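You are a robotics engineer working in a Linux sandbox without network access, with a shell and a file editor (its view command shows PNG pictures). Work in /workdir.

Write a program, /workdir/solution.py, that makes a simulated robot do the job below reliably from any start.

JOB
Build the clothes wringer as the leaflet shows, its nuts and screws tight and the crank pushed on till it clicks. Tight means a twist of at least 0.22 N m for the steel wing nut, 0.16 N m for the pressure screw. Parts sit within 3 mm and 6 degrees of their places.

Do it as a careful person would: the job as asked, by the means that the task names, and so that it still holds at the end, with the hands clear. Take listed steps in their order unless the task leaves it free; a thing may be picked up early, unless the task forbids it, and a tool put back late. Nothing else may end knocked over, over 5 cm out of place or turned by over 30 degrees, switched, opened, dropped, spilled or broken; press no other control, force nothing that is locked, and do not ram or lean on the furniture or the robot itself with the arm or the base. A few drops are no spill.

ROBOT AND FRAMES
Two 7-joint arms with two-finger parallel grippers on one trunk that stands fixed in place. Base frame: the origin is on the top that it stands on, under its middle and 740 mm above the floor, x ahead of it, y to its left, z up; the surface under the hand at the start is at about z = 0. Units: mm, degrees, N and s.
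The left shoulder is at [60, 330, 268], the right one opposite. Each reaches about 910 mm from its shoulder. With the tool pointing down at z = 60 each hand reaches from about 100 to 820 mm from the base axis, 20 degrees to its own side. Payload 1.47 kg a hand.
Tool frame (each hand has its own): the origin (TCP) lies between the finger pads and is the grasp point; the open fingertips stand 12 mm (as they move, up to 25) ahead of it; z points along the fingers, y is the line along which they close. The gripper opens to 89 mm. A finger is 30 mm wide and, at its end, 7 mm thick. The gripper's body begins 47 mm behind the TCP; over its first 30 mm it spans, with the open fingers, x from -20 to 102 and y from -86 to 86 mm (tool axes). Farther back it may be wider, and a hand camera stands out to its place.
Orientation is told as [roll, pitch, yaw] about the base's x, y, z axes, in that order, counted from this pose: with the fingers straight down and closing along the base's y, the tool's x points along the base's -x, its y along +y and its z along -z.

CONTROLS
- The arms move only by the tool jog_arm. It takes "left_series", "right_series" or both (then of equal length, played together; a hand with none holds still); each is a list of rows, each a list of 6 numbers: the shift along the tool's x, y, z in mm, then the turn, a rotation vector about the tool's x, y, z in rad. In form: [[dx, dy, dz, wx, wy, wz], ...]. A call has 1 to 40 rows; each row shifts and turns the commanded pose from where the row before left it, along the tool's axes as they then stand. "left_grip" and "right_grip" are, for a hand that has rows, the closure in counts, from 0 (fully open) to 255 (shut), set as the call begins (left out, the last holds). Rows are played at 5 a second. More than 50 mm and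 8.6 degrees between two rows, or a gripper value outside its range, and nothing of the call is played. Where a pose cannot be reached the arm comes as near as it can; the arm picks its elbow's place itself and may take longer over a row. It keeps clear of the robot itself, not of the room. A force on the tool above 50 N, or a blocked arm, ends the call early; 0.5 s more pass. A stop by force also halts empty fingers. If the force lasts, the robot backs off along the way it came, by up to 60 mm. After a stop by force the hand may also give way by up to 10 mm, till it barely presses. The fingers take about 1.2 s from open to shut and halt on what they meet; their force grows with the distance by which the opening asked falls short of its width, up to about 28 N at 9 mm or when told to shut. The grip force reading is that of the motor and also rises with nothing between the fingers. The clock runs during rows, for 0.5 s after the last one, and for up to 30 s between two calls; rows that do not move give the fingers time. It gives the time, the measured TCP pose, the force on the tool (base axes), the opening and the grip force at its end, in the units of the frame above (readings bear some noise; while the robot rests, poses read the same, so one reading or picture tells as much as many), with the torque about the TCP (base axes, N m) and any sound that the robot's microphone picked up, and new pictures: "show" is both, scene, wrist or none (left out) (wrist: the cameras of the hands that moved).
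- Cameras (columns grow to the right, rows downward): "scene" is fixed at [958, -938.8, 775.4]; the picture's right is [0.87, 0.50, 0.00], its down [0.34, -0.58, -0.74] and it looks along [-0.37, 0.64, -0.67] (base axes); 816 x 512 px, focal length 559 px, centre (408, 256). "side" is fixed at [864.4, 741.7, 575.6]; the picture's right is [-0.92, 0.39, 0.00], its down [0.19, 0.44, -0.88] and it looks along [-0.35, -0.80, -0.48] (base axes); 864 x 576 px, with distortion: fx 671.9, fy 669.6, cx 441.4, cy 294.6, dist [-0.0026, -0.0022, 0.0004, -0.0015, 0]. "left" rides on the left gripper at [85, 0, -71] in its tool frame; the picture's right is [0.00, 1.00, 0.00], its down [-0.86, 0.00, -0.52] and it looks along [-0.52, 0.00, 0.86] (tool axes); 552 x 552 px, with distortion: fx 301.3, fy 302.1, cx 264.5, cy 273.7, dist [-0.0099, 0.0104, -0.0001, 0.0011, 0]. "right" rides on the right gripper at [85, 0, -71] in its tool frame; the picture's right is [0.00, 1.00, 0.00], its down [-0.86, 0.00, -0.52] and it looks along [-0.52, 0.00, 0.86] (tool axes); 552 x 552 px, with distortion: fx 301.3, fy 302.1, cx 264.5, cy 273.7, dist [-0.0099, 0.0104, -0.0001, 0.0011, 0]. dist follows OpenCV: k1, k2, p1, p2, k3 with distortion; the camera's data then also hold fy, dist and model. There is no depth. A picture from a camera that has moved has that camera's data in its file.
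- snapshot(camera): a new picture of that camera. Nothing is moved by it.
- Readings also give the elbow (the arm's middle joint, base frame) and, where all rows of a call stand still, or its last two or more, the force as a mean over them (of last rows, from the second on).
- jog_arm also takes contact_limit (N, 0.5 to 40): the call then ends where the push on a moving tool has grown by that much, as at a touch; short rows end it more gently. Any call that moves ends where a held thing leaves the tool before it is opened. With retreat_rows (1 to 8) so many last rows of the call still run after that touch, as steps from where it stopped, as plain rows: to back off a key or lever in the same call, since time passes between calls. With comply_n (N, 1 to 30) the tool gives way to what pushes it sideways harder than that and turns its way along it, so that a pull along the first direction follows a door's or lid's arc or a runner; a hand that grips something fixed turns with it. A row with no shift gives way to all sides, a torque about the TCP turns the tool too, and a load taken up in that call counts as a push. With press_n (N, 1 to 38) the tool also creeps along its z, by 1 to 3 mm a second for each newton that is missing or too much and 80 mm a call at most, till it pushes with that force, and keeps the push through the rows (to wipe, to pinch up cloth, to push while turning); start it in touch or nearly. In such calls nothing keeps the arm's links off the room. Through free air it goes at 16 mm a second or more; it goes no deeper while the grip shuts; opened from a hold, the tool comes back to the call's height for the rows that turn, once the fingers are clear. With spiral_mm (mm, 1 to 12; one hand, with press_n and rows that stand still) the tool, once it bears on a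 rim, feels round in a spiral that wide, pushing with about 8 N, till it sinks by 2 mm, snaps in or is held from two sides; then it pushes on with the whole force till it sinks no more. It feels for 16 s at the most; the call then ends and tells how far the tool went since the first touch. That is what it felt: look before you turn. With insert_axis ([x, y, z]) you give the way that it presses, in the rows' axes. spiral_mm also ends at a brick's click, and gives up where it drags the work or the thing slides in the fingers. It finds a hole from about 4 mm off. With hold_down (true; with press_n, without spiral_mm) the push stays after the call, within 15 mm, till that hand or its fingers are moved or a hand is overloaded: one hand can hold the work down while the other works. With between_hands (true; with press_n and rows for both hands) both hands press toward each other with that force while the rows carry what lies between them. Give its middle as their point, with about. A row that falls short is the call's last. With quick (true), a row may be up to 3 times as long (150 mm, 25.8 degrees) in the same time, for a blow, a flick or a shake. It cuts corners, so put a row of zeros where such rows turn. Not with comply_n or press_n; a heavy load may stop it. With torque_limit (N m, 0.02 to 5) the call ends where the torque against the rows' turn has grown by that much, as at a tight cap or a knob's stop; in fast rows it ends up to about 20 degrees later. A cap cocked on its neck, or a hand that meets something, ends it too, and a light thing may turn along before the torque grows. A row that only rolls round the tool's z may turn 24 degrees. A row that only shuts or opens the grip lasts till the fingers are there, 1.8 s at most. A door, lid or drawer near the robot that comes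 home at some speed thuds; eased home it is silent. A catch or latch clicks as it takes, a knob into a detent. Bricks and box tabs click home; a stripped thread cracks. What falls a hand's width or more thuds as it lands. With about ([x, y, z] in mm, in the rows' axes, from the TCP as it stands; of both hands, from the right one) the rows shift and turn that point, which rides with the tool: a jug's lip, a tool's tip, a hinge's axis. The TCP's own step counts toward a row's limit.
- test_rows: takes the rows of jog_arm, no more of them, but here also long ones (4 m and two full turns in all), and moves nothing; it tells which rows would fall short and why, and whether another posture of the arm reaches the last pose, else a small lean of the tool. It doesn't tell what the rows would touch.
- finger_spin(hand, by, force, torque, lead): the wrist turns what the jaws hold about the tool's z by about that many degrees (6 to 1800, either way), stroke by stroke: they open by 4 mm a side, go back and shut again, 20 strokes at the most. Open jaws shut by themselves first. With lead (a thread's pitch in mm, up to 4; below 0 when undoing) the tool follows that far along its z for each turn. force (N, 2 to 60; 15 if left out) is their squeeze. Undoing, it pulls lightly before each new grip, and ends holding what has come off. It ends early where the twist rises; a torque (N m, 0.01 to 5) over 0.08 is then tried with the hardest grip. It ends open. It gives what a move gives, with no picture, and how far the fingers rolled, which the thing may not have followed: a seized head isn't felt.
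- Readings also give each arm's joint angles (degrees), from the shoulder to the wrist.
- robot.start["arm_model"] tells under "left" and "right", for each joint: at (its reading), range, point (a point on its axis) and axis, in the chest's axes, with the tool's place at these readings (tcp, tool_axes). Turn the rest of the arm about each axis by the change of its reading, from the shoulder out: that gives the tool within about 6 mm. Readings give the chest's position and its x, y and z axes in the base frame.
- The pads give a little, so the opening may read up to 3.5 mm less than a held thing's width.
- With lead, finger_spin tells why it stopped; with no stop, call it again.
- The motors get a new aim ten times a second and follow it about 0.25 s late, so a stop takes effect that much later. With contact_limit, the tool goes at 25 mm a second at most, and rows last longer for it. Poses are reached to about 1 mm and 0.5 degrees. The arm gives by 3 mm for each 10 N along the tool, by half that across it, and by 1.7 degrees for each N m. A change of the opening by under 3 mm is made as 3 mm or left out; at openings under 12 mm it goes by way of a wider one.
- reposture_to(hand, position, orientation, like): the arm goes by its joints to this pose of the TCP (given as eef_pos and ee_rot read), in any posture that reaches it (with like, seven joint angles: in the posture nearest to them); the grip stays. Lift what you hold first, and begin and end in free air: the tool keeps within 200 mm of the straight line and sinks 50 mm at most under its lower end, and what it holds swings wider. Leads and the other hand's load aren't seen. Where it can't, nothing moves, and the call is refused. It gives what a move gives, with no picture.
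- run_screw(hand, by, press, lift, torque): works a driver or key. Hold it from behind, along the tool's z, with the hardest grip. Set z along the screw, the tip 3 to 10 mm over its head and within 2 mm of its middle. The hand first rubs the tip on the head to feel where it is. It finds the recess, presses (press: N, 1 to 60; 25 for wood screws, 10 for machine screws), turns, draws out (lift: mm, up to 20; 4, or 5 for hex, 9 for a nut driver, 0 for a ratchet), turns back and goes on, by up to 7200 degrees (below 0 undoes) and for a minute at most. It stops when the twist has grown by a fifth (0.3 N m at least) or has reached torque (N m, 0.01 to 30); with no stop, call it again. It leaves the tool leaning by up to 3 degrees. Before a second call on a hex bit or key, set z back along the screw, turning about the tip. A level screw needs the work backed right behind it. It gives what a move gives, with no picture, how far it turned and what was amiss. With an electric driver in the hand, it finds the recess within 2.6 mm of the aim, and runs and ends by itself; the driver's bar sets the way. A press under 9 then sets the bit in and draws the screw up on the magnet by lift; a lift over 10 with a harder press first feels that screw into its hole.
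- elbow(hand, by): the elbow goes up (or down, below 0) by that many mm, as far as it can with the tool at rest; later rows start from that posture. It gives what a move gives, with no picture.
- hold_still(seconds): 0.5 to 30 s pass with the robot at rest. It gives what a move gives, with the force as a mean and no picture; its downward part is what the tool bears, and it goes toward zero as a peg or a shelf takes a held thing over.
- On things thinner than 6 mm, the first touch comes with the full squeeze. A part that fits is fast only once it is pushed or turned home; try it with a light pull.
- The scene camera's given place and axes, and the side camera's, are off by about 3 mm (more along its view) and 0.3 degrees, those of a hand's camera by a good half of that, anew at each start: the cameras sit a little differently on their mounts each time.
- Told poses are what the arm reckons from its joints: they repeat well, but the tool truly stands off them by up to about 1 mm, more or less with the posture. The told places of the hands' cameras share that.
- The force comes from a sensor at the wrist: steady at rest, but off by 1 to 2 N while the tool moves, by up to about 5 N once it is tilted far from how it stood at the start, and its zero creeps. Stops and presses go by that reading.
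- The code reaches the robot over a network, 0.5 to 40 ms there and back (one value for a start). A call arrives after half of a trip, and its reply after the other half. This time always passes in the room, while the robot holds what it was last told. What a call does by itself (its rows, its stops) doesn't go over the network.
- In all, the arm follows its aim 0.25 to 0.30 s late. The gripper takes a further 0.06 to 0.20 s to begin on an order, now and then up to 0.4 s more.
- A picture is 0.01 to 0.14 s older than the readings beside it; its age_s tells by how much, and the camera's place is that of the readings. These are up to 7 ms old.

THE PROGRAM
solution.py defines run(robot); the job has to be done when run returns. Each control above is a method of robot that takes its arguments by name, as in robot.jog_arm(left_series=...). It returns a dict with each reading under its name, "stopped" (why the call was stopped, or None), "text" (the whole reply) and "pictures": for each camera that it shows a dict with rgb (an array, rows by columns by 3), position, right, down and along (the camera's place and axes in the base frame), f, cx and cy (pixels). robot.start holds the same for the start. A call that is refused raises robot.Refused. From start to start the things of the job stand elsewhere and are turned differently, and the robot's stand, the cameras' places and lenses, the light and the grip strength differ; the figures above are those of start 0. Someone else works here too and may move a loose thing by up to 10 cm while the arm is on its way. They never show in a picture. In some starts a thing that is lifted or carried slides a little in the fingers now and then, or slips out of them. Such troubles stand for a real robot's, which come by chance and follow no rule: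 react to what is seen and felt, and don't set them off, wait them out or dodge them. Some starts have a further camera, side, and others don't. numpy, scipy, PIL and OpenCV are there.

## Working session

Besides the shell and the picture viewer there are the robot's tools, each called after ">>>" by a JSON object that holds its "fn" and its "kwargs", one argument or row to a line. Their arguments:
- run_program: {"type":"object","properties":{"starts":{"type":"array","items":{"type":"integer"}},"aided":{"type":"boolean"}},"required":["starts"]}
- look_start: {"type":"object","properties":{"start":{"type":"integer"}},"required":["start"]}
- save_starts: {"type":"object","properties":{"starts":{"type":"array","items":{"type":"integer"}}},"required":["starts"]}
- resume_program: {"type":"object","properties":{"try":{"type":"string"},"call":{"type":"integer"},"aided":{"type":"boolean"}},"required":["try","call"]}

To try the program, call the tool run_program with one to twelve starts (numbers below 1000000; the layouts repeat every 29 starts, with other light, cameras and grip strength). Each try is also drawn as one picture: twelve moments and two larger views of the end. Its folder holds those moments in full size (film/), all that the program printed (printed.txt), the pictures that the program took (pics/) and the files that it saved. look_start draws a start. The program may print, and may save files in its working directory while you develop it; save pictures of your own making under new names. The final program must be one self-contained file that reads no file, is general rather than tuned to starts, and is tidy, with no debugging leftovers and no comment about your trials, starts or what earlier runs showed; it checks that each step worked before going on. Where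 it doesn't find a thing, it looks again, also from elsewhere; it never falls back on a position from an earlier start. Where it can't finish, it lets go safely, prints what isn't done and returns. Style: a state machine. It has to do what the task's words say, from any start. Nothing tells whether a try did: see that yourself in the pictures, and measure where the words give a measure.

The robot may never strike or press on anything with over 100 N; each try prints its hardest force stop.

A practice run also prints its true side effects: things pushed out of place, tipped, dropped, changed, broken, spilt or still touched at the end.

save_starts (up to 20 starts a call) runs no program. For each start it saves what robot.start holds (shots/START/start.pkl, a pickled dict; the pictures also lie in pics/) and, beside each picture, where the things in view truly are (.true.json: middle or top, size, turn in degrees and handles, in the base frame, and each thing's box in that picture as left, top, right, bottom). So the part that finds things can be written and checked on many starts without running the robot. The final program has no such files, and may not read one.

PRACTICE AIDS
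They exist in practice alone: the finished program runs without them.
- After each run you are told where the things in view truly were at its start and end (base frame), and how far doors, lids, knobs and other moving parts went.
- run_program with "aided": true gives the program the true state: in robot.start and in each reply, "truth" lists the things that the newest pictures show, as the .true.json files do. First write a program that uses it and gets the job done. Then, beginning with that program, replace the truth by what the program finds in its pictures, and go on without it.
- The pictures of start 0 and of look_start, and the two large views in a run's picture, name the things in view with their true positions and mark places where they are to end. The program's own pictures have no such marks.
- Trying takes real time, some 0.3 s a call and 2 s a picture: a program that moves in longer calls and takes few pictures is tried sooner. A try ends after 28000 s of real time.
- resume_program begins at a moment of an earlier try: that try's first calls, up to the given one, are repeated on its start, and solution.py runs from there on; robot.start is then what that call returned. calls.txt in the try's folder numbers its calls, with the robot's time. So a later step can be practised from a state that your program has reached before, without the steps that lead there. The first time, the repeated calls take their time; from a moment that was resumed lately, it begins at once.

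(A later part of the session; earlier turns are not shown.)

```bash
cd /workdir/dev; wc -l p*.py; cat build.py; cat fake.py
```

```text
    74 p10_geom.py
   146 p20_shape.py
   144 p30_parts.py
   270 p40_vision.py
   228 p50_arm.py
   465 p60_plan.py
   192 p65_way.py
   533 p70_job.py
  2052 total
import sys,glob,argparse
a=argparse.ArgumentParser(); a.add_argument('--resume'); a.add_argument('--stop'); a.add_argument('--first'); a.add_argument('--extra'); a.add_argument('--skip',type=int,default=0); a.add_argument('--final',action='store_true'); a=a.parse_args()
src='\n\n'.join(open(f).read().strip('\n')+'\n' for f in sorted(glob.glob('/workdir/dev/p[0-9][0-9]_*.py')))
if not a.final:
    res=None
    if a.resume: r,c=a.resume.split(':'); res=f'/workdir/runs/{r}/s{int(c):04d}.pkl'; open(res)
    src+=f"\nRESUME={res!r}; STOP={tuple(a.stop.split(':')) if a.stop else None!r}; FIRST={a.first!r}; SKIP={a.skip}\n"
    src+="STATES='wake find_frame survey choose search approach take carry insert try_beside thread tighten let_go grip_anew hang_crank rub_board measure_frame press_crank check recover finish give_up put_down'.split()\n"
    if a.extra: src+='\n'+open('/workdir/dev/'+a.extra).read()
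    src+=open('/workdir/dev/tail.py').read()
compile(src,'solution.py','exec'); open('/workdir/solution.py','w').write(src); print(len(src.split('\n')),'lines')
"""kinematic dry run with saved pictures only for exceptions in the code"""
import sys,os,pickle,numpy as np
s=int(sys.argv[1]); P=float((sys.argv+[1e-9])[2]); np.random.seed(int((sys.argv+[0,0])[3])); os.makedirs(f'/tmp/fake_start{s}',exist_ok=True); os.chdir(f'/tmp/fake_start{s}')
G={'__name__':'sol'}; exec(compile(open('/workdir/solution.py').read(),'solution.py','exec'),G); globals().update({k:v for k,v in G.items() if not k.startswith('__')})
d=pickle.load(open(f'/workdir/shots/{s}/start.pkl','rb'))
class R:
    class Refused(Exception): pass
    start=d
    def __init__(s): s.r={k:v for k,v in d.items() if k!='pictures'}; s.p={h:Arm(None,h,d).pose for h in('left','right')}; s.r['t']=0
    def out(s):
        for h,p in s.p.items(): s.r[h+'_eef_pos']=p[:3,3]; s.r[h+'_ee_rot']=Rotation.from_matrix(p[:3,:3]@DOWN).as_euler('xyz',degrees=True)
        st=G['DEV'].get('state',('',))[0]
        for h in s.p:
            s.r[h+'_ft_force']=np.array([0,0,-4.*(st=='thread')]); s.r[h+'_wrist_torque']=np.array([0,0,.5*(st=='tighten' and np.random.rand()<.15)]); s.r[h+'_elbow']=[0,0,900]
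        return dict(s.r,stopped=None,text='heard: snap' if st=='press_crank' and np.random.rand()<.2 else '')
    def jog_arm(s,**k):
        for h in s.p:
            for r in k.get(h+'_series',[]):
                a=np.degrees(np.linalg.norm(r[3:])); assert np.linalg.norm(r[:3])<=50 and (a<=8.6 or a<=24 and np.linalg.norm(r[:5])<1e-4),r
                s.p[h]=s.p[h]@twist(np.array(r)); s.r['t']+=.2
            if h+'_grip' in k:
                w=np.interp(-k[h+'_grip'],[-255,-245,-230,-210,-180,-150,-120,-90,-60,-30,0],(0,3.2,7.6,16,26,36.8,46.8,58,68,78.8,88.8))
                s.r[h+'_grip_width']=(w if G['DEV']['state'][0]!='take' else 0) or (JOB[0].plan.grip.width if G['DEV']['state'][0]!='press_crank' else 0)
        s.r['t']+=.5; o=s.out(); u=np.random.rand()/P
        if u<.3: o['stopped']='the arm was blocked'
        elif u<.6:
            o['stopped']='the held thing left the tool'
            for h in s.p:
                if h+'_series' in k: s.r[h+'_grip_width']=o[h+'_grip_width']=0.
        elif u<2 and 'contact_limit' in k: o['stopped']="the force changed by as much as was asked; on the row's line"
        elif u<2.1 and u>2: raise s.Refused('no')
        return o
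    def elbow(s,**k): return s.out()
    def reposture_to(s,hand,position,orientation,like): s.p[hand]=pose(position,Rotation.from_euler('xyz',orientation,degrees=True).as_matrix()@DOWN); return s.out()
    def snapshot(s,camera):
        c=s.p[camera]@CAMERA; return dict(pictures={camera:dict(d['pictures'][camera],position=c[:3,3],right=c[:3,0],down=c[:3,1],along=c[:3,2])})
JOB=[]
def ff(self):
    JOB.append(self); S=pickle.load(open(f'/workdir/runs/009_start{s}/shots.pkl','rb')); t=[t for t in S[0]['truth0'] if t['name']=='wringer frame'][0]
    F=flat(*t['centre'][:2],0,t['yaw']%180); b=self.bench=Bench(); b.set_frame(F); self.frame_known=True; sg=[]
    for i,c in ((2,(520,F[1,3]+330)),(3,(520,F[1,3]-330)),(4,(630,F[1,3]))):
        v=View(S[i]['pic'],88,np.eye(4),np.eye(4)); v.no=0; b.add_tray(v,{2:1,3:-1,4:0}[i],c); sg+=b.sightings(v,b.missing(),c,200)
    b.take_in(sg); orig=[(t.kind,t.pose) for t in b.things]
    def sight(_,view,kinds,*a): return [(1.,Thing(k,p,views=(view,))) for k,p in orig if k in kinds]
    G['Bench'].sightings=sight
    G['track']=lambda v,sh,g,*a:(g,1. if np.random.rand()>3*P else .1); G['_refine']=lambda v,sh,w,p,d,o=(),r=():w; G['likeness']=lambda *a:1.
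    return self.choose
G['Job'].find_frame=ff; G['Way'].holds_fast=lambda s:np.random.rand()>10*P;
G['run'](R())
```

```bash
cd /workdir/dev; cat p70_job.py | sed -n 1,420p
```

```text
# ---------------------------------------------------------------- the job

PATIENCE = 11


class Job:
    """The state machine. Each state is a method that returns the next state."""

    def __init__(self, robot):
        self.robot, readings = robot, dict(robot.start)
        self.left, self.right = self.arms = [Arm(robot, side, readings) for side in ('left', 'right')]
        self.bench, self.surveyed, self.frame_known, self.todo = None, False, False, list(STEPS)
        self.step = self.thing = self.plan = self.site = self.way = self.last_seen = None
        self.ways_out, self.setbacks, self.searches, self.carries = [], 0, 0, 0
        self.placed = self.clicked = self.righted = False

    @property
    def arm(self):
        return self.plan.arm

    def run(self):
        state = self.wake
        while state:
            try:
                state = state()
            except (Setback, self.robot.Refused) as trouble:
                print(f'Setback: {trouble}')
                self.setbacks += 1
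                state = self.recover if self.setbacks < PATIENCE + 3 else self.finish if state != self.finish else None
        if self.todo:
            print('Not done:', ', '.join(step.name for step in self.todo))

    # ---- getting about

    def home(self, arm):
        return upright((400, -600, 380), 150) if arm is self.right else upright((600, 330, 380), 180)

    def park(self, arm):
        if gap(arm.pose, self.home(arm))[0] > 20:
            arm.travel(self.home(arm), self.bench.ceiling)

    def go(self, arm, goal, opening=None):
        """Takes a hand to a pose, with the other arm out of its way."""
        self.park(self.right if arm is self.left else self.left)
        arm.travel(goal, self.bench.ceiling, opening)

    def look_at(self, spot, distance, choice=0, thing=None):
        """A picture of a spot by the handiest arm: from above, or aslant from where most of a built-in thing shows.

        Further choices look from other sides.
        """
        options = []
        for arm, yaw in itertools.product(self.arms, range(0, 360, 45 if thing else 90)):
            tool = upright((0, 0, 0), yaw_of(self.bench.frame) + yaw, -10 if thing else 14)
            tool = shifted(tool, spot - apply(tool @ CAMERA, (0, -0.15 * distance, distance)))
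            skin = apply(tool, hand_shape(89).skin)
            tool = shifted(tool, Z * max(0.0, np.max(self.bench.ceiling(skin) - skin[:, 2])))
            if arm.chain.solve(tool) is not None:
                hidden = self.bench.hidden(thing, (tool @ CAMERA)[:3, 3]) if thing else 0
                options.append((strain(arm, tool) + gap(arm.pose, tool)[0] / 600 + 8 * hidden, arm, tool))
        if not options:
            raise Setback('no hand can look there')
        _, arm, tool = sorted(options, key=lambda option: option[0])[choice % len(options)]
        self.go(arm, tool, 89)
        return arm.look()

    # ---- looking round

    def wake(self):
        for arm in (self.right, self.left):
            arm.move(shifted(arm.aim, Z * (390 - arm.aim[2, 3])), pace=45)
        self.left.unwind(self.home(self.left))
        self.right.unwind(upright((480, -150, 350), 180, 6))
        return self.find_frame

    def find_frame(self):
        sort = KINDS['frame']
        if self.bench:
            self.park(self.left)
        for x, y in ((480, -150), (520, -40), (440, -280)):
            self.right.travel(upright((x, y, 350), 180, 6), lambda points: 280.0, 89)
            view = self.right.look()
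            fits = [track(view, FRAME, guess, sort.doubt)
                    for _, guess in sweep(view, FRAME, np.eye(4), (470, y), 230, sort.period, 4)]
            where, likely = max(fits, key=lambda fit: fit[1])
            if likely > 0.55 * sort.usual:
                self.bench = self.bench or Bench()
                self.bench.set_frame(where if where[1, 0] > 0 else where @ flat(0, 0, 0, 180))
                return self.measure_frame if self.surveyed else self.survey
        raise Setback('the frame is not to be seen')

    def measure_frame(self):
        """Measures the frame anew from both ends, where the built-in parts hide least of it."""
        bench, sort, views = self.bench, KINDS['frame'], []
        for arm, end in zip(self.arms, SIDES):
            self.go(arm, bench.frame @ upright((end * 200, 0, 260), 90 + end * 90), 89)
            views.append(arm.look())
        where, likely = track(views[1], FRAME, bench.frame, sort.doubt, bench.built(), views[:1])
        bench.set_frame(where)
        where, likely = track(views[1], FRAME, where, sort.doubt / 3, bench.built(), views[:1])
        if likely < 0.55 * sort.usual:
            self.setbacks += 1
            return self.find_frame if self.setbacks < PATIENCE else self.finish
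        bench.set_frame(where)
        self.frame_known = True
        return self.choose

    def tray_spot(self, side):
        return self.bench.frame[:3, 3] + ((60, side * 330, 0) if side else (165, 0, 0))

    def survey(self):
        """Each hand measures the frame from three sides, which also settles its camera, and looks over its trays."""
        bench, sightings = self.bench, []
        x, y, _ = bench.frame[:3, 3]
        for arm, side, trays in ((self.left, 1, (1,)), (self.right, -1, (0, -1))):
            views = []
            for yaw in (180 + side * 90, 180, 180 - side * 150):
                self.go(arm, upright((x, y + side * 85, 295), yaw, 10), 89)
                views.append(arm.look())
            mount, frame = calibrate(views, bench.frame)
            if min(likeness(view, FRAME, frame) or 0 for view in views) < 0.5 * KINDS['frame'].usual:
                raise Setback('the frame is no longer where it was')
            arm.mount, level = mount, flat(*frame[:3, 3], yaw_of(frame))
            if arm is self.left:
                bench.set_frame(frame)
            else:
                arm.rebase(flat(*bench.frame[:3, 3], yaw_of(bench.frame)) @ inverse(level))
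            for tray in trays:
                spot = self.tray_spot(tray)
                self.go(arm, upright(spot + (-15, 0, 260 if tray else 240), 180, 14))
                view = arm.look()
                bench.add_tray(view, tray, spot[:2])
                sightings += bench.sightings(view, bench.missing(), spot[:2], 220)
        bench.take_in(sightings)
        self.surveyed = self.frame_known = True
        return self.choose

    def search(self):
        """Looks for a part where it was seen last, then over the trays and the frame, each time from another side."""
        spots = [self.tray_spot(side) for side in (0, -1, 1)] + [self.bench.frame[:3, 3] - (110, 0, 0)]
        if self.last_seen is not None:
            spots.insert(0, self.last_seen * (1, 1, 0))
        turn, index = divmod(self.searches, len(spots))
        if turn == 2:
            print(f'No {self.step.kind} is to be found that can be taken.')
            return self.finish
        self.searches += 1
        view = self.look_at(spots[index], 330 if self.step.long else 260, turn)
        self.bench.review(view)
        self.bench.take_in(self.bench.sightings(view, self.bench.missing(), spots[index][:2], 190))
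        return self.choose

    # ---- taking a part

    def choose(self):
        self.thing = self.plan = self.way = None
        self.placed = self.righted = False
        if not self.todo or self.setbacks >= PATIENCE:
            return self.finish
        if not self.frame_known:
            return self.measure_frame if self.surveyed else self.find_frame
        self.step = self.todo[0]
        loose = sorted(self.bench.loose(self.step.kind), key=lambda thing: -thing.pose[1, 3])
        # Mostly only the right arm reaches the far board's place, so the board on the left goes first.
        for things in (loose[:1], loose[1:]) if self.step.kind == 'board' else (loose,):
            found = make_plan(self.bench, self.arms, things, self.step)
            if found:
                self.thing, self.plan = found
                return self.approach
            found = make_detour(self.bench, self.arms, things, self.step)
            if found:
                self.step, self.thing, self.plan = found
                return self.approach
        for thing in loose:
            self.forget(thing)
        return self.search

    def forget(self, thing):
        """Gives up a part as it was known. If a single picture was all that spoke for it, it is doubted there."""
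        self.bench.things.remove(thing)
        if len(thing.views) == 1:
            self.bench.doubted.append(thing)
            self.searches = max(self.searches - 1, 0)
        if len(thing.views) != 1 or self.last_seen is None:
            self.last_seen, self.searches = thing.pose[:3, 3], 0

    def approach(self):
        """Comes down to the part in two stages and measures it at each."""
        arm, thing, plan = self.arm, self.thing, self.plan
        self.go(arm, hover(arm, thing.pose @ plan.grip.pose), plan.opening)
        likely = self.bench.measure(thing, arm.look())
        if likely < 0.55:
            raise Setback(f'the {thing.kind} is no longer where it was')
        if not self.bench.room_for(thing.pose @ plan.grip.pose, plan.opening, thing, 0.2):
            self.setbacks += 1
            return self.choose
        self.ways_out = [arm.aim]
        arm.move(thing.pose @ plan.grip.pose @ pose((0, 0, -28)), rest=1)
        near, least = arm.look(), max(0.45, (0.67 - 0.05 * self.setbacks) * likely * self.step.long)
        shown = likeness(near, thing.shape, thing.pose, self.bench.solids(thing)) is not None
        if shown and self.bench.measure(thing, near) < least:
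            raise Setback(f'the {thing.kind} is no longer where it was')
        return self.take

    def take(self):
        arm, thing, grip = self.arm, self.thing, self.plan.grip
        tool = thing.pose @ grip.pose
        near = tool @ pose((0, 0, -20))
        self.ways_out.append(arm.aim)
        self.bench.failed.append(tool)
        touched = arm.play(arm.way_to(near, 5) + arm.way_to(tool, 3.5, start=near), contact_limit=5)
        miss = (inverse(arm.pose) @ tool)[:3, 3] * (1, 0, 1)
        if touched and np.linalg.norm(miss) > 2.5:
            raise Setback(f'the fingers met something beside the {thing.kind}')
        arm.grip(grip.width - 11 if grip.width > 24 else 0)
        if not arm.holds(grip.width):
            raise Setback(f'the fingers shut to {arm.opening:.1f} mm on the {thing.kind}')
        self.bench.failed.pop()
        arm.load, thing.views, self.ways_out, self.carries = (thing.shape, pose(miss) @ inverse(grip.pose)), (), [], 0
        arm.move(shifted(arm.aim, Z * 32), pace=8, contact_limit=18)
        return self.carry

    # ---- putting it in

    def over(self, height):
        """The tool's pose that has the held part at a height on its way in."""
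        return self.site @ self.step.before(self.plan.goal, height) @ inverse(self.arm.load[1])

    def gauge(self, view):
        """Where a picture shows the held part; a large one may also have swung in the fingers."""
        (shape, held), into = self.arm.load, np.kron(np.eye(2), self.plan.grip.pose[:3, :3] ** 2)

        def fit(doubt):
            return track(view, shape, view.tool @ held, np.sqrt(into @ doubt ** 2), self.bench.wringer())

        where, likely = fit(spread(0.7, 0.4, 0.5 if self.step.kind == 'screw' else 1.3, 0.3, 0.6, 0.2))
        if self.step.long or self.step.kind == 'crank':
            swung, swung_likely = fit(spread(2, 0.5, 4, 2, 5, 0.3))
            if swung_likely > max(likely + 0.1, 0.6 * KINDS[self.step.kind].usual):
                return swung
        return where

    def compare(self):
        """Measures the held part, and what it goes into, in one picture."""
        arm, view = self.arm, self.arm.look()
        held = (self.thing.shape, self.gauge(view))
        arm.load = (held[0], inverse(view.tool) @ held[1])
        if self.step.lasting:
            others = [held] + self.bench.built()
            self.site = refine([view], FRAME, self.site, self.site, spread(1, 1, 0.4, 0.1, 0.1, 0.2), others)
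            if (likeness(view, FRAME, self.site, others) or 1) < 0.28 * KINDS['frame'].usual:
                self.frame_known = False
                raise Setback('the frame is no longer where it was')
        if self.step.lasting and self.step.kind == 'screw':
            beam, _ = track(view, SHAPES['beam'], self.site @ BEAM_SEAT, spread(1.2, 1.2, 0.4, 0.1, 0.1, 0.2), [held])
            self.site = beam @ inverse(BEAM_SEAT)

    def carry(self):
        arm, step = self.arm, self.step
        self.site, self.way = self.bench.frame, None
        self.carries += 1
        outside = step.standoff(self.over(step.rims[0] + 4))
        aside = step.long and step.lasting and not step.aslant
        if step.lasting and step.kind == 'crank':
            # The elbow drifts during the long turn; a halt well away from the leaflet lets it be raised again.
            self.go(arm, shifted(outside, X * 70 + Z * 110))
        self.go(arm, shifted(outside, X * 65 + Z * max(0.0, 285 - outside[2, 3])) if aside else outside)
        self.compare()
        if aside:
            self.go(arm, step.standoff(self.over(step.rims[0] + 4)))
        self.ways_out = [arm.aim]
        arm.move(self.over(step.rims[0] + 6), pace=5, rest=3, contact_limit=8)
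        self.compare()
        self.way = Way(arm, step, self.site, self.plan.goal, doubt=0.6 + 0.4 * self.carries)
        self.way.line_up(step.rims[0] + 2)
        return self.insert

    def insert(self):
        step, way, release = self.step, self.way, self.plan.release
        bears = way.descend(release or (0 if step.aslant else -5))
        if bears and way.height > release + step.lands:
            return self.try_beside
        return self.thread if step.twist else self.let_go

    def try_beside(self):
        """The part has caught on something: unless it has slid in the fingers, it is tried a little aside."""
        way = self.way
        height = way.height
        way.step_aside()
        if way.hunt.tries > 13:
            raise Setback(f'the {self.step.name} does not go in')
        if way.hunt.tries % 3 == 2:
            view = self.arm.look()
            if np.any(np.greater(gap(self.gauge(view), view.tool @ self.arm.load[1]), (2.5, 2.5))):
                raise Setback(f'the {self.step.name} has slid in the fingers')
        way.line_up(height + 2)
        return self.insert

    def thread(self):
        """Gives a nut or screw its first turn under a light push, and tries with a light pull if it has taken."""
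        way = self.way
        third = (self.arm.chain.winding(self.arm.aim) - 40) / 3
        for _ in range(3):
            way.turn(third, way.told - self.step.pitch / 3, 8)
            way.trim()
        if way.holds_fast():
            return self.tighten
        way.turn(-3 * third, way.told, 8)
        way.go(way.told - 3.2)
        return self.try_beside

    def tighten(self):
        """Turns the wings half round at a time, and in small steps once they begin to resist."""
        arm, step, way, grip = self.arm, self.step, self.way, self.plan.grip
        height, snug = way.height, False
        arm.load, way.hold = None, inverse(grip.pose)
        for _ in range(70):
            if arm.chain.winding(arm.aim) < 45:
                way.turn(-180, height, 22.5, opening=46, rest=0)
                arm.grip(0)
                if arm.opening < grip.width / 2:
                    break
                height = max(height - step.pitch / 2, -1)
                way.feel()
                way.trim()
            if snug or way.turn(arm.chain.winding(arm.aim) - 40, height, 15, torque_limit=0.1):
                way.turn(2, height, 2)
            snug = way.torque[2] > 0.1
            if way.torque[2] > 1.5 * step.twist:
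                return self.let_go
            way.trim()
        raise Setback(f'the {step.name} does not come tight')

    def grip_anew(self):
        """Feels for the wings of a nut or screw that was lost hold of on its thread."""
        arm, way, grip = self.arm, self.way, self.plan.grip
        self.way, way.hold = None, inverse(grip.pose)
        self.ways_out = [way.tool(45)]
        self.go(arm, way.tool(45), 30)
        arm.move(way.tool(np.clip(way.lowest, 0, 8)), pace=4, contact_limit=5)
        arm.grip(0)
        if not arm.holds(grip.width):
            raise Setback(f'the {self.step.name} is not on its thread')
        arm.load, self.way = (self.thing.shape, way.hold), way
        way.feel()
        if way.holds_fast():
            return self.tighten
        raise Setback(f'the {self.step.name} is loose')

    def let_go(self):
        arm, thing = self.arm, self.thing
        thing.pose = arm.pose @ self.way.hold @ inverse(self.step.axes(self.plan.goal))
        arm.grip(parting_opening(self.plan.grip))
        arm.load, self.way, self.placed = None, None, self.step.lasting
        away = self.step.standoff(arm.aim)
        arm.move(away if self.step.aslant else shifted(away, Z * 20), pace=10, rest=1)
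        self.ways_out = []
        if not self.step.lasting:
            thing.pose = self.site @ self.plan.goal
            return self.choose
        return self.check

    def prop(self, end, x, z, opening):
        """The pose in which the fingertips bear on the frame's end with their corners."""
        lean = rot(Y, end * 30) @ rot(Z, 90 + end * 90) @ DOWN
        return self.site @ pose((x, 0, z) - lean @ (-15.5, 0, fingertip(opening)), lean)

    def press_crank(self):
        """The right hand backs the far post while the left one pushes the crank's hub home."""
        hub = (inverse(self.site) @ self.thing.pose)[0, 3] + 6.3
        self.go(self.right, self.prop(-1, -152, 104, 30), 30)
        self.left.travel(self.prop(1, hub + 12, 110, 0), self.bench.ceiling, 0)
        vice = Vice(self.arms, self.site)
        self.right.line(self.prop(-1, -126, 104, 30), pace=1.5, contact_limit=3)
        self.left.line(self.prop(1, 165, 110, 0), pace=1.5, contact_limit=3)
        vice.shift(0 * vice.OUTWARD)
        for _ in range(28):
            if not vice.clicked and vice.push < 44:
                vice.add(5)
        for _ in range(10):
            if vice.push > 5:
                vice.add(-9)
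        for _ in range(2):
            vice.shift(10 * vice.OUTWARD)
        self.clicked, self.righted = vice.clicked, False
        self.park(self.right)
        return self.check

    def hang_crank(self):
        """Shuts the left hand loosely about the handle, so that the crank comes to hang straight down."""
        aside = apply(inverse(self.site) @ self.thing.pose, (46, 70.3, 0))[1] / 2
        beside, below = (self.site @ upright((208, y, 34 + fingertip(24)), 180) for y in (aside, 0))
        self.go(self.left, shifted(beside, Z * 120), 76)
        touched = self.left.line(beside, pace=5, contact_limit=5) or self.left.line(below, pace=3, contact_limit=8)
        for opening in () if touched else (23, 45):
            self.left.grip(opening)
        self.left.move(shifted(self.left.aim, Z * 120), pace=15)
        self.righted = not touched
        return self.check

    def rub_board(self):
        """Feels whether a board's higher end lies on top of its pin, and if so rubs it about till it drops."""
        board = inverse(self.site) @ self.thing.pose
        side, end = np.sign(board[1, 3]), np.copysign(1, board[2, 0] * board[0, 0])
        tools = [self.site @ pose((end * 78, side * 47.5, 104), rot(X, -side * lean)) @ upright(Z * fingertip(0), yaw)
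                 for lean in (20, 25, 30) for yaw in (0, 180)]
        options = [(arm, tool) for tool in tools for arm in self.arms
                   if self.bench.reachable(arm, tool) and self.bench.room_for(shifted(tool, -Z * 20), 0, self.thing, 4)]
        if not options:
            self.righted = True
            return self.check
        arm, tool = min(options, key=lambda option: strain(*option))
        self.go(arm, tool @ pose((0, 0, -60)), 0)
        arm.move(tool, pace=8, contact_limit=8)
        arm.line(shifted(tool, -Z * 22), pace=1, contact_limit=3)
        self.righted = tool[2, 3] - arm.pose[2, 3] > 13
        if not self.righted:
            turns = np.linspace(0, 4, 70)
            spiral = (1 + 1.6 * turns) * np.array([0.3 * np.cos(2 * np.pi * turns), np.sin(2 * np.pi * turns), 0 * turns])
            arm.play([shifted(arm.aim, self.site[:3, :3] @ offset) for offset in spiral.T])
```

```bash
cd /workdir/dev; cat p70_job.py | sed -n 420,540p; cat p65_way.py
```

```text
            arm.play([shifted(arm.aim, self.site[:3, :3] @ offset) for offset in spiral.T])
        arm.move(tool, pace=8)
        arm.move(tool @ pose((0, 0, -60)), pace=15)
        return self.check

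    def seat(self):
        """Where the part should now be, in the frame's axes."""
        goal, left = self.plan.goal, inverse(self.site) @ self.thing.pose
        if self.thing.kind == 'board':
            return flat(0, np.sign(goal[1, 3]) * 53, 78, 0)
        if self.thing.kind == 'crank':
            return crank_at(CRANK_HOME if self.clicked else CRANK_ON)
        return flat(*goal[:3, 3], yaw_of(left)) if self.step.twist else goal

    def inspect(self, seat):
        """Where the part is seen about its seat, and how clearly; if need be, it is looked at from three sides."""
        thing, sort, looks = self.thing, KINDS[self.thing.kind], []
        doubts = [np.where(sort.doubt < 1e-3, sort.doubt, doubt)
                  for doubt in (spread(1, 1, 1.5, 1.5, 1.5, 1), spread(2.5, 2.5, 10, 5, 4, 2))]
        if thing.kind == 'crank':
            doubts = [spread(2, 0.8, 0.8, 8, 2.5, 2.5), spread(4, 1.5, 1.5, 14, 6, 6)]
        thing.pose = seat
        for choice in range(3):
            view = self.look_at(seat[:3, 3], 230, choice, thing)
            seated, astray = (track(view, thing.shape, seat, doubt, self.bench.wringer()) for doubt in doubts)
            if seated[1] > max(0.7 * sort.usual, astray[1] - 0.3 * sort.usual):
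                return seated[0], seated[1] / sort.usual
            looks += [(seated[0], seated[1] / sort.usual), (astray[0], astray[1] / sort.usual - 0.3)]
        return max(looks, key=lambda look: look[1])

    def mend(self, seat):
        """The state that puts right what is amiss with the part as it is seen, or None if it sits well."""
        thing, off = self.thing, inverse(seat) @ self.thing.pose
        distance, angle = gap(seat, thing.pose)
        if thing.kind == 'crank':
            return self.hang_crank if angle > 3 and not self.righted else None if self.clicked else self.press_crank
        if thing.kind == 'board' and (abs(off[2, 0]) > 0.02 or off[2, 3] > 5) and not self.righted:
            return self.rub_board
        if (distance > 5 or angle > 12) and not self.step.twist:
            if self.setbacks < PATIENCE - 3 and make_plan(self.bench, self.arms, [thing], self.step):
                return self.choose
            print(f'The {self.step.name} does not seem to sit right, and cannot be taken again.')
        return None

    def check(self):
        """Looks whether the part sits in its place."""
        thing, seat = self.thing, self.seat()
        thing.pose, likely = self.inspect(self.site @ seat)
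        if likely < 0.5:
            self.placed = False
            raise Setback(f'the {self.step.name} is not to be seen in its place')
        mend = self.mend(self.site @ seat)
        if mend:
            self.setbacks += 1
            return mend if self.setbacks < PATIENCE else self.finish
        thing.seat = seat
        self.bench.set_frame(self.bench.frame)
        self.todo.pop(0)
        self.setbacks, self.searches, self.last_seen, self.bench.doubted, self.bench.failed = 0, 0, None, [], []
        return self.choose

    # ---- trouble, and the end

    def recover(self):
        """Backs out; then tries again with the part in hand, lays it back, or looks for it anew."""
        if not self.plan:
            return self.choose
        if self.placed:
            for arm in self.arms:
                arm.line(arm.aim @ pose((0, 0, -25)), pace=5, contact_limit=10)
            return self.check
        arm, step, way = self.arm, self.step, self.way
        arm.play([], rest=3)
        if arm.load and not arm.holds(self.plan.grip.width):
            self.thing.pose, arm.load = arm.pose @ arm.load[1], None
        if not arm.load:
            arm.grip(parting_opening(self.plan.grip) if way else self.plan.opening)
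        elif way:
            way.feel()
            if step.twist and way.height < step.lands and way.holds_fast():
                return self.tighten
            arm.line(way.tool(max(way.told, step.rims[0] + 6)), pace=3, contact_limit=10)
        while self.ways_out:
            arm.move(self.ways_out.pop(), pace=10)
        if not arm.load and way and step.twist:
            return self.grip_anew
        if not arm.load and way and step.lasting:
            self.way, self.placed = None, True
            return self.check
        if not arm.load:
            self.forget(self.thing)
            self.thing = self.plan = self.way = None
            return self.search
        if step.lasting and (not self.frame_known or self.carries >= 3 or self.setbacks >= PATIENCE):
            self.bench.failed.append(self.thing.pose @ self.plan.grip.pose)
            self.plan.goal, self.plan.release = inverse(self.bench.frame) @ self.thing.pose, 0.0
            self.step, self.frame_known = laying_down(step, self.plan.goal), False
        return self.carry

    def finish(self):
        """Sets down what is still held, and takes both hands clear."""
        for arm in self.arms:
            if arm.load:
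                arm.line(shifted(arm.aim, -Z * arm.aim[2, 3]), pace=5, contact_limit=4)
                arm.grip(parting_opening(self.plan.grip))
                arm.load = None
                arm.line(shifted(arm.aim, Z * 50), pace=10)
        for arm in self.arms if self.bench else ():
            self.park(arm)
        return None


def run(robot):
    Job(robot).run()
# ---------------------------------------------------------------- putting a part in by feel

class Hunt:
    """Narrows down where an opening lies from the places at which a part has caught on its rim."""

    def __init__(self, step, scale):
        self.play, self.ends = np.array(step.play), SIDES if step.long else (0,)
        self.guesses = np.random.default_rng(0).standard_t(4, size=(900, 3)) * (1.2, 1.1, 0.8 * step.long) * scale
        self.weights, self.hints, self.tries = np.ones(len(self.guesses)), 1.0, 0

    def passes(self, offsets, end):
        x, y, swing = np.moveaxis(self.guesses[:, None] - offsets, -1, 0)
        return 1 / (1 + ((x / self.play[0]) ** 2 + ((y + end * swing) / self.play[1]) ** 2) ** 3)

    def caught(self, offset, lever, slope):
        """Takes in a touch at this offset, felt `lever` mm along the part.

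        A bevel pushes toward the opening; a slope that friction alone can explain tells nothing.
        """
        for end in self.ends:
            passing = self.passes(offset[None], end)[:, 0]
            self.weights *= 0.3 + passing if end * lever < -70 else 1.05 - passing
        x, y, swing = (self.guesses - offset).T
        toward = unit(np.c_[x, y + swing * np.clip(lever / POST, -1, 1)]) @ unit(slope)
        steepness = max(np.linalg.norm(slope) - 0.2, 0)
        self.hints = np.clip(self.hints * (1 + 0.75 * np.tanh(4 * steepness * toward)), 0.2, 2.5)
        self.tries += 1

    def best(self):
        tries = self.guesses[:300]
        passing = np.prod([self.passes(tries, end) for end in self.ends], 0)
        return tries[np.argmax((self.weights * self.hints) @ passing)]


class Way:
    """The line along which a held part goes to its goal.

    An offset from the line is two shifts and a swing, the latter in mm at the posts. The part is to keep
    to the `wanted` offset; as the joints lag a little, another one has to be `asked` for.
    """

    GIVE = np.array([0.25, 0.25, 4.5])
    NOISE = np.array([0.7, 0.7, 0.06])

    def __init__(self, arm, step, frame, goal, doubt):
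        self.arm, self.step = arm, step
        self.line, self.hold = frame @ goal @ step.axes(goal), arm.load[1] @ step.axes(goal)
        self.wanted, self.asked, self.spin = np.zeros(3), np.zeros(3), 0.0
        self.free, self.hunt, self.lowest = arm.wrench, Hunt(step, doubt), np.inf
        self.feel()

    def tool(self, height):
        x, y, swing = self.asked
        return self.line @ flat(x, y, height, np.degrees(swing / POST) - self.spin) @ inverse(self.hold)

    def part(self, tool):
        return inverse(self.line) @ tool @ self.hold

    @property
    def told(self):
        return self.part(self.arm.aim)[2, 3]

    def feel(self):
        """Takes the part's height and offset, and the load on it, from the latest readings."""
        where = self.part(self.arm.pose)
        self.height, self.lowest = where[2, 3], min(self.lowest, where[2, 3])
        self.offset = np.r_[where[:2, 3], np.radians(yaw_of(where)) * POST * self.step.long]
        self.force, self.torque = (self.arm.wrench - self.free).reshape(2, 3) @ self.line[:3, :3]
        self.aside = np.r_[self.force[:2], self.torque[2] * self.step.long]

    def trim(self):
        """Gives way to guides that push the part aside, and elsewhere makes up for the lag."""
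        give = self.GIVE * np.sign(self.aside) * np.maximum(np.abs(self.aside) - self.NOISE, 0)
        self.wanted = np.where(give == 0, self.wanted, (self.wanted + self.offset + give) / 2)
        self.asked = self.asked + np.clip(np.where(give == 0, self.wanted - self.offset, give), -1.5, 1.5)

    def play(self, poses, opening=None, rest=2, **limit):
        """Tells whether the limit was met."""
        stopped = self.arm.play(poses, opening, rest, **limit)
        if stopped and 'asked' not in stopped:
            raise Setback(stopped)
        self.feel()
        return bool(stopped)

    def go(self, *heights, **limit):
        return self.play([self.tool(height) for height in heights], **limit)

    def line_up(self, height):
        for above in (2.4, 1.2, 0):
            self.go(height + above)
            self.trim()

    def near_rim(self, height):
        return any(-3.5 < height - rim < 5 for rim in (*self.step.rims, 0))

    def stretch(self, floor):
        """The next heights on the way down, close together about a rim, and the force that is to stop them."""
        heights, slow = [self.told], self.near_rim(self.told)
        while heights[-1] > floor and self.near_rim(heights[-1]) == slow:
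            heights.append(max(floor, heights[-1] - (1.0 if slow or self.near_rim(heights[-1] - 3.5) else 4.5)))
        return heights[1:], 3 if slow else 6

    def bears(self):
        """Pushes on a little at a time; tells whether the part stays where it is or only rubs in its guides."""
        start = self.lowest
        stops = start < self.step.lands or any(abs(start - rim) < 3.5 for rim in self.step.rims)
        for push in np.arange(1, 5 if stops else 8) * 1.1:
            self.go(min(start - push, self.told))
            if self.height < start - 1:
                return False
            rubbing = 0.8 * np.linalg.norm(self.aside * (1, 1, 1000 / POST))
            if self.force[2] > np.clip(rubbing, 2.5 if stops else 7, 7):
                break
            self.trim()
        return True

    def descend(self, floor):
        """Goes down till the part bears on something or has come to the floor; tells whether it bears."""
        self.lowest = self.height
        while self.told > floor + 0.1:
            heights, limit = self.stretch(floor)
            touched = self.go(*heights, contact_limit=limit) or self.force[2] > 1.5
            if self.height < floor + 1:
                break
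            if touched and self.bears():
                return True
            self.trim()
        return False

    def step_aside(self):
        """Lifts the part off what it has caught on, and chooses the next place to try."""
        sunk = self.height + 0.7 - self.step.rims[0]
        if self.step.twist and not self.hunt.tries and 1 < abs(sunk) < 7:
            # A part that sits higher or lower than it seemed to is off along the camera's line of sight.
            sight = (inverse(self.hold) @ CAMERA)[:3, 3] - Z * SHAPES[self.step.kind].high[2] / 2
            self.hunt.guesses[::2, :2] += sunk * sight[:2] / sight[2]
        lever = inverse(self.hold)[0, 3] - 1000 * self.torque[1] / max(self.force[2], 1)
        self.hunt.caught(self.offset, lever, self.force[:2] / max(self.force[2], 3))
        self.go(self.height + 2, self.height + 4.5)
        best = self.hunt.best()
        self.wanted, self.asked = best, self.asked + best - self.wanted

    def turn(self, by, height, pace, opening=None, **options):
        """Goes to a height and turns the part clockwise about its axis; tells whether a limit was met."""
        poses, count = [self.arm.aim] * (opening is not None) + [self.tool(height)], int(np.ceil(abs(by) / pace))
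        for _ in range(count):
            self.spin += by / count
            poses.append(self.tool(height))
        try:
            return self.play(poses, opening, **options)
        finally:
            self.spin -= wrap(yaw_of(self.part(self.arm.aim)) + self.spin)

    def holds_fast(self):
        """Tries with a light pull whether a thread has taken."""
        height = self.height
        self.go(height + 1.6, height + 3.2)
        fast = self.force[2] < -1.3 or self.height < height + 1
        self.go(height if fast else height + 3.2)
        return fast


class Vice:
    """Both hands, pushing toward each other along the wringer."""

    OUTWARD = np.outer(SIDES, X)
    GIVE = np.array([0.45, 0.2, 0.2])

    def __init__(self, arms, frame):
        self.arms, self.axes, self.clicked = arms, frame[:3, :3], False
        self.free = self.forces = np.zeros((2, 3))
        self.shift(0 * self.OUTWARD)
        self.free = self.forces

    @property
    def push(self):
        return self.forces[0, 0]

    def shift(self, shifts):
        """Shifts both hands at once, in the frame's axes; then feels and listens."""
        rows = {f'{arm.side}_series': [[*(self.axes @ shift @ arm.aim[:3, :3]).tolist(), 0, 0, 0]] + [[0] * 6] * 2
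                for arm, shift in zip(self.arms, shifts)}
        reply = self.arms[0].call('jog_arm', **rows)
        for arm, shift in zip(self.arms, shifts):
            arm.aim = arm.pose if reply['stopped'] else shifted(arm.aim, self.axes @ shift)
        self.forces = np.array([arm.wrench[:3] @ self.axes for arm in self.arms]) - self.free
        self.clicked |= bool(re.search('heard:.*(snap|click)', reply['text']))

    def add(self, force):
        """Changes the push by about so much, and keeps it straight."""
        excess = self.forces - self.OUTWARD * np.clip(self.push + force, 0, 47)
        self.shift(np.clip(excess * self.GIVE, -4, 4))
```

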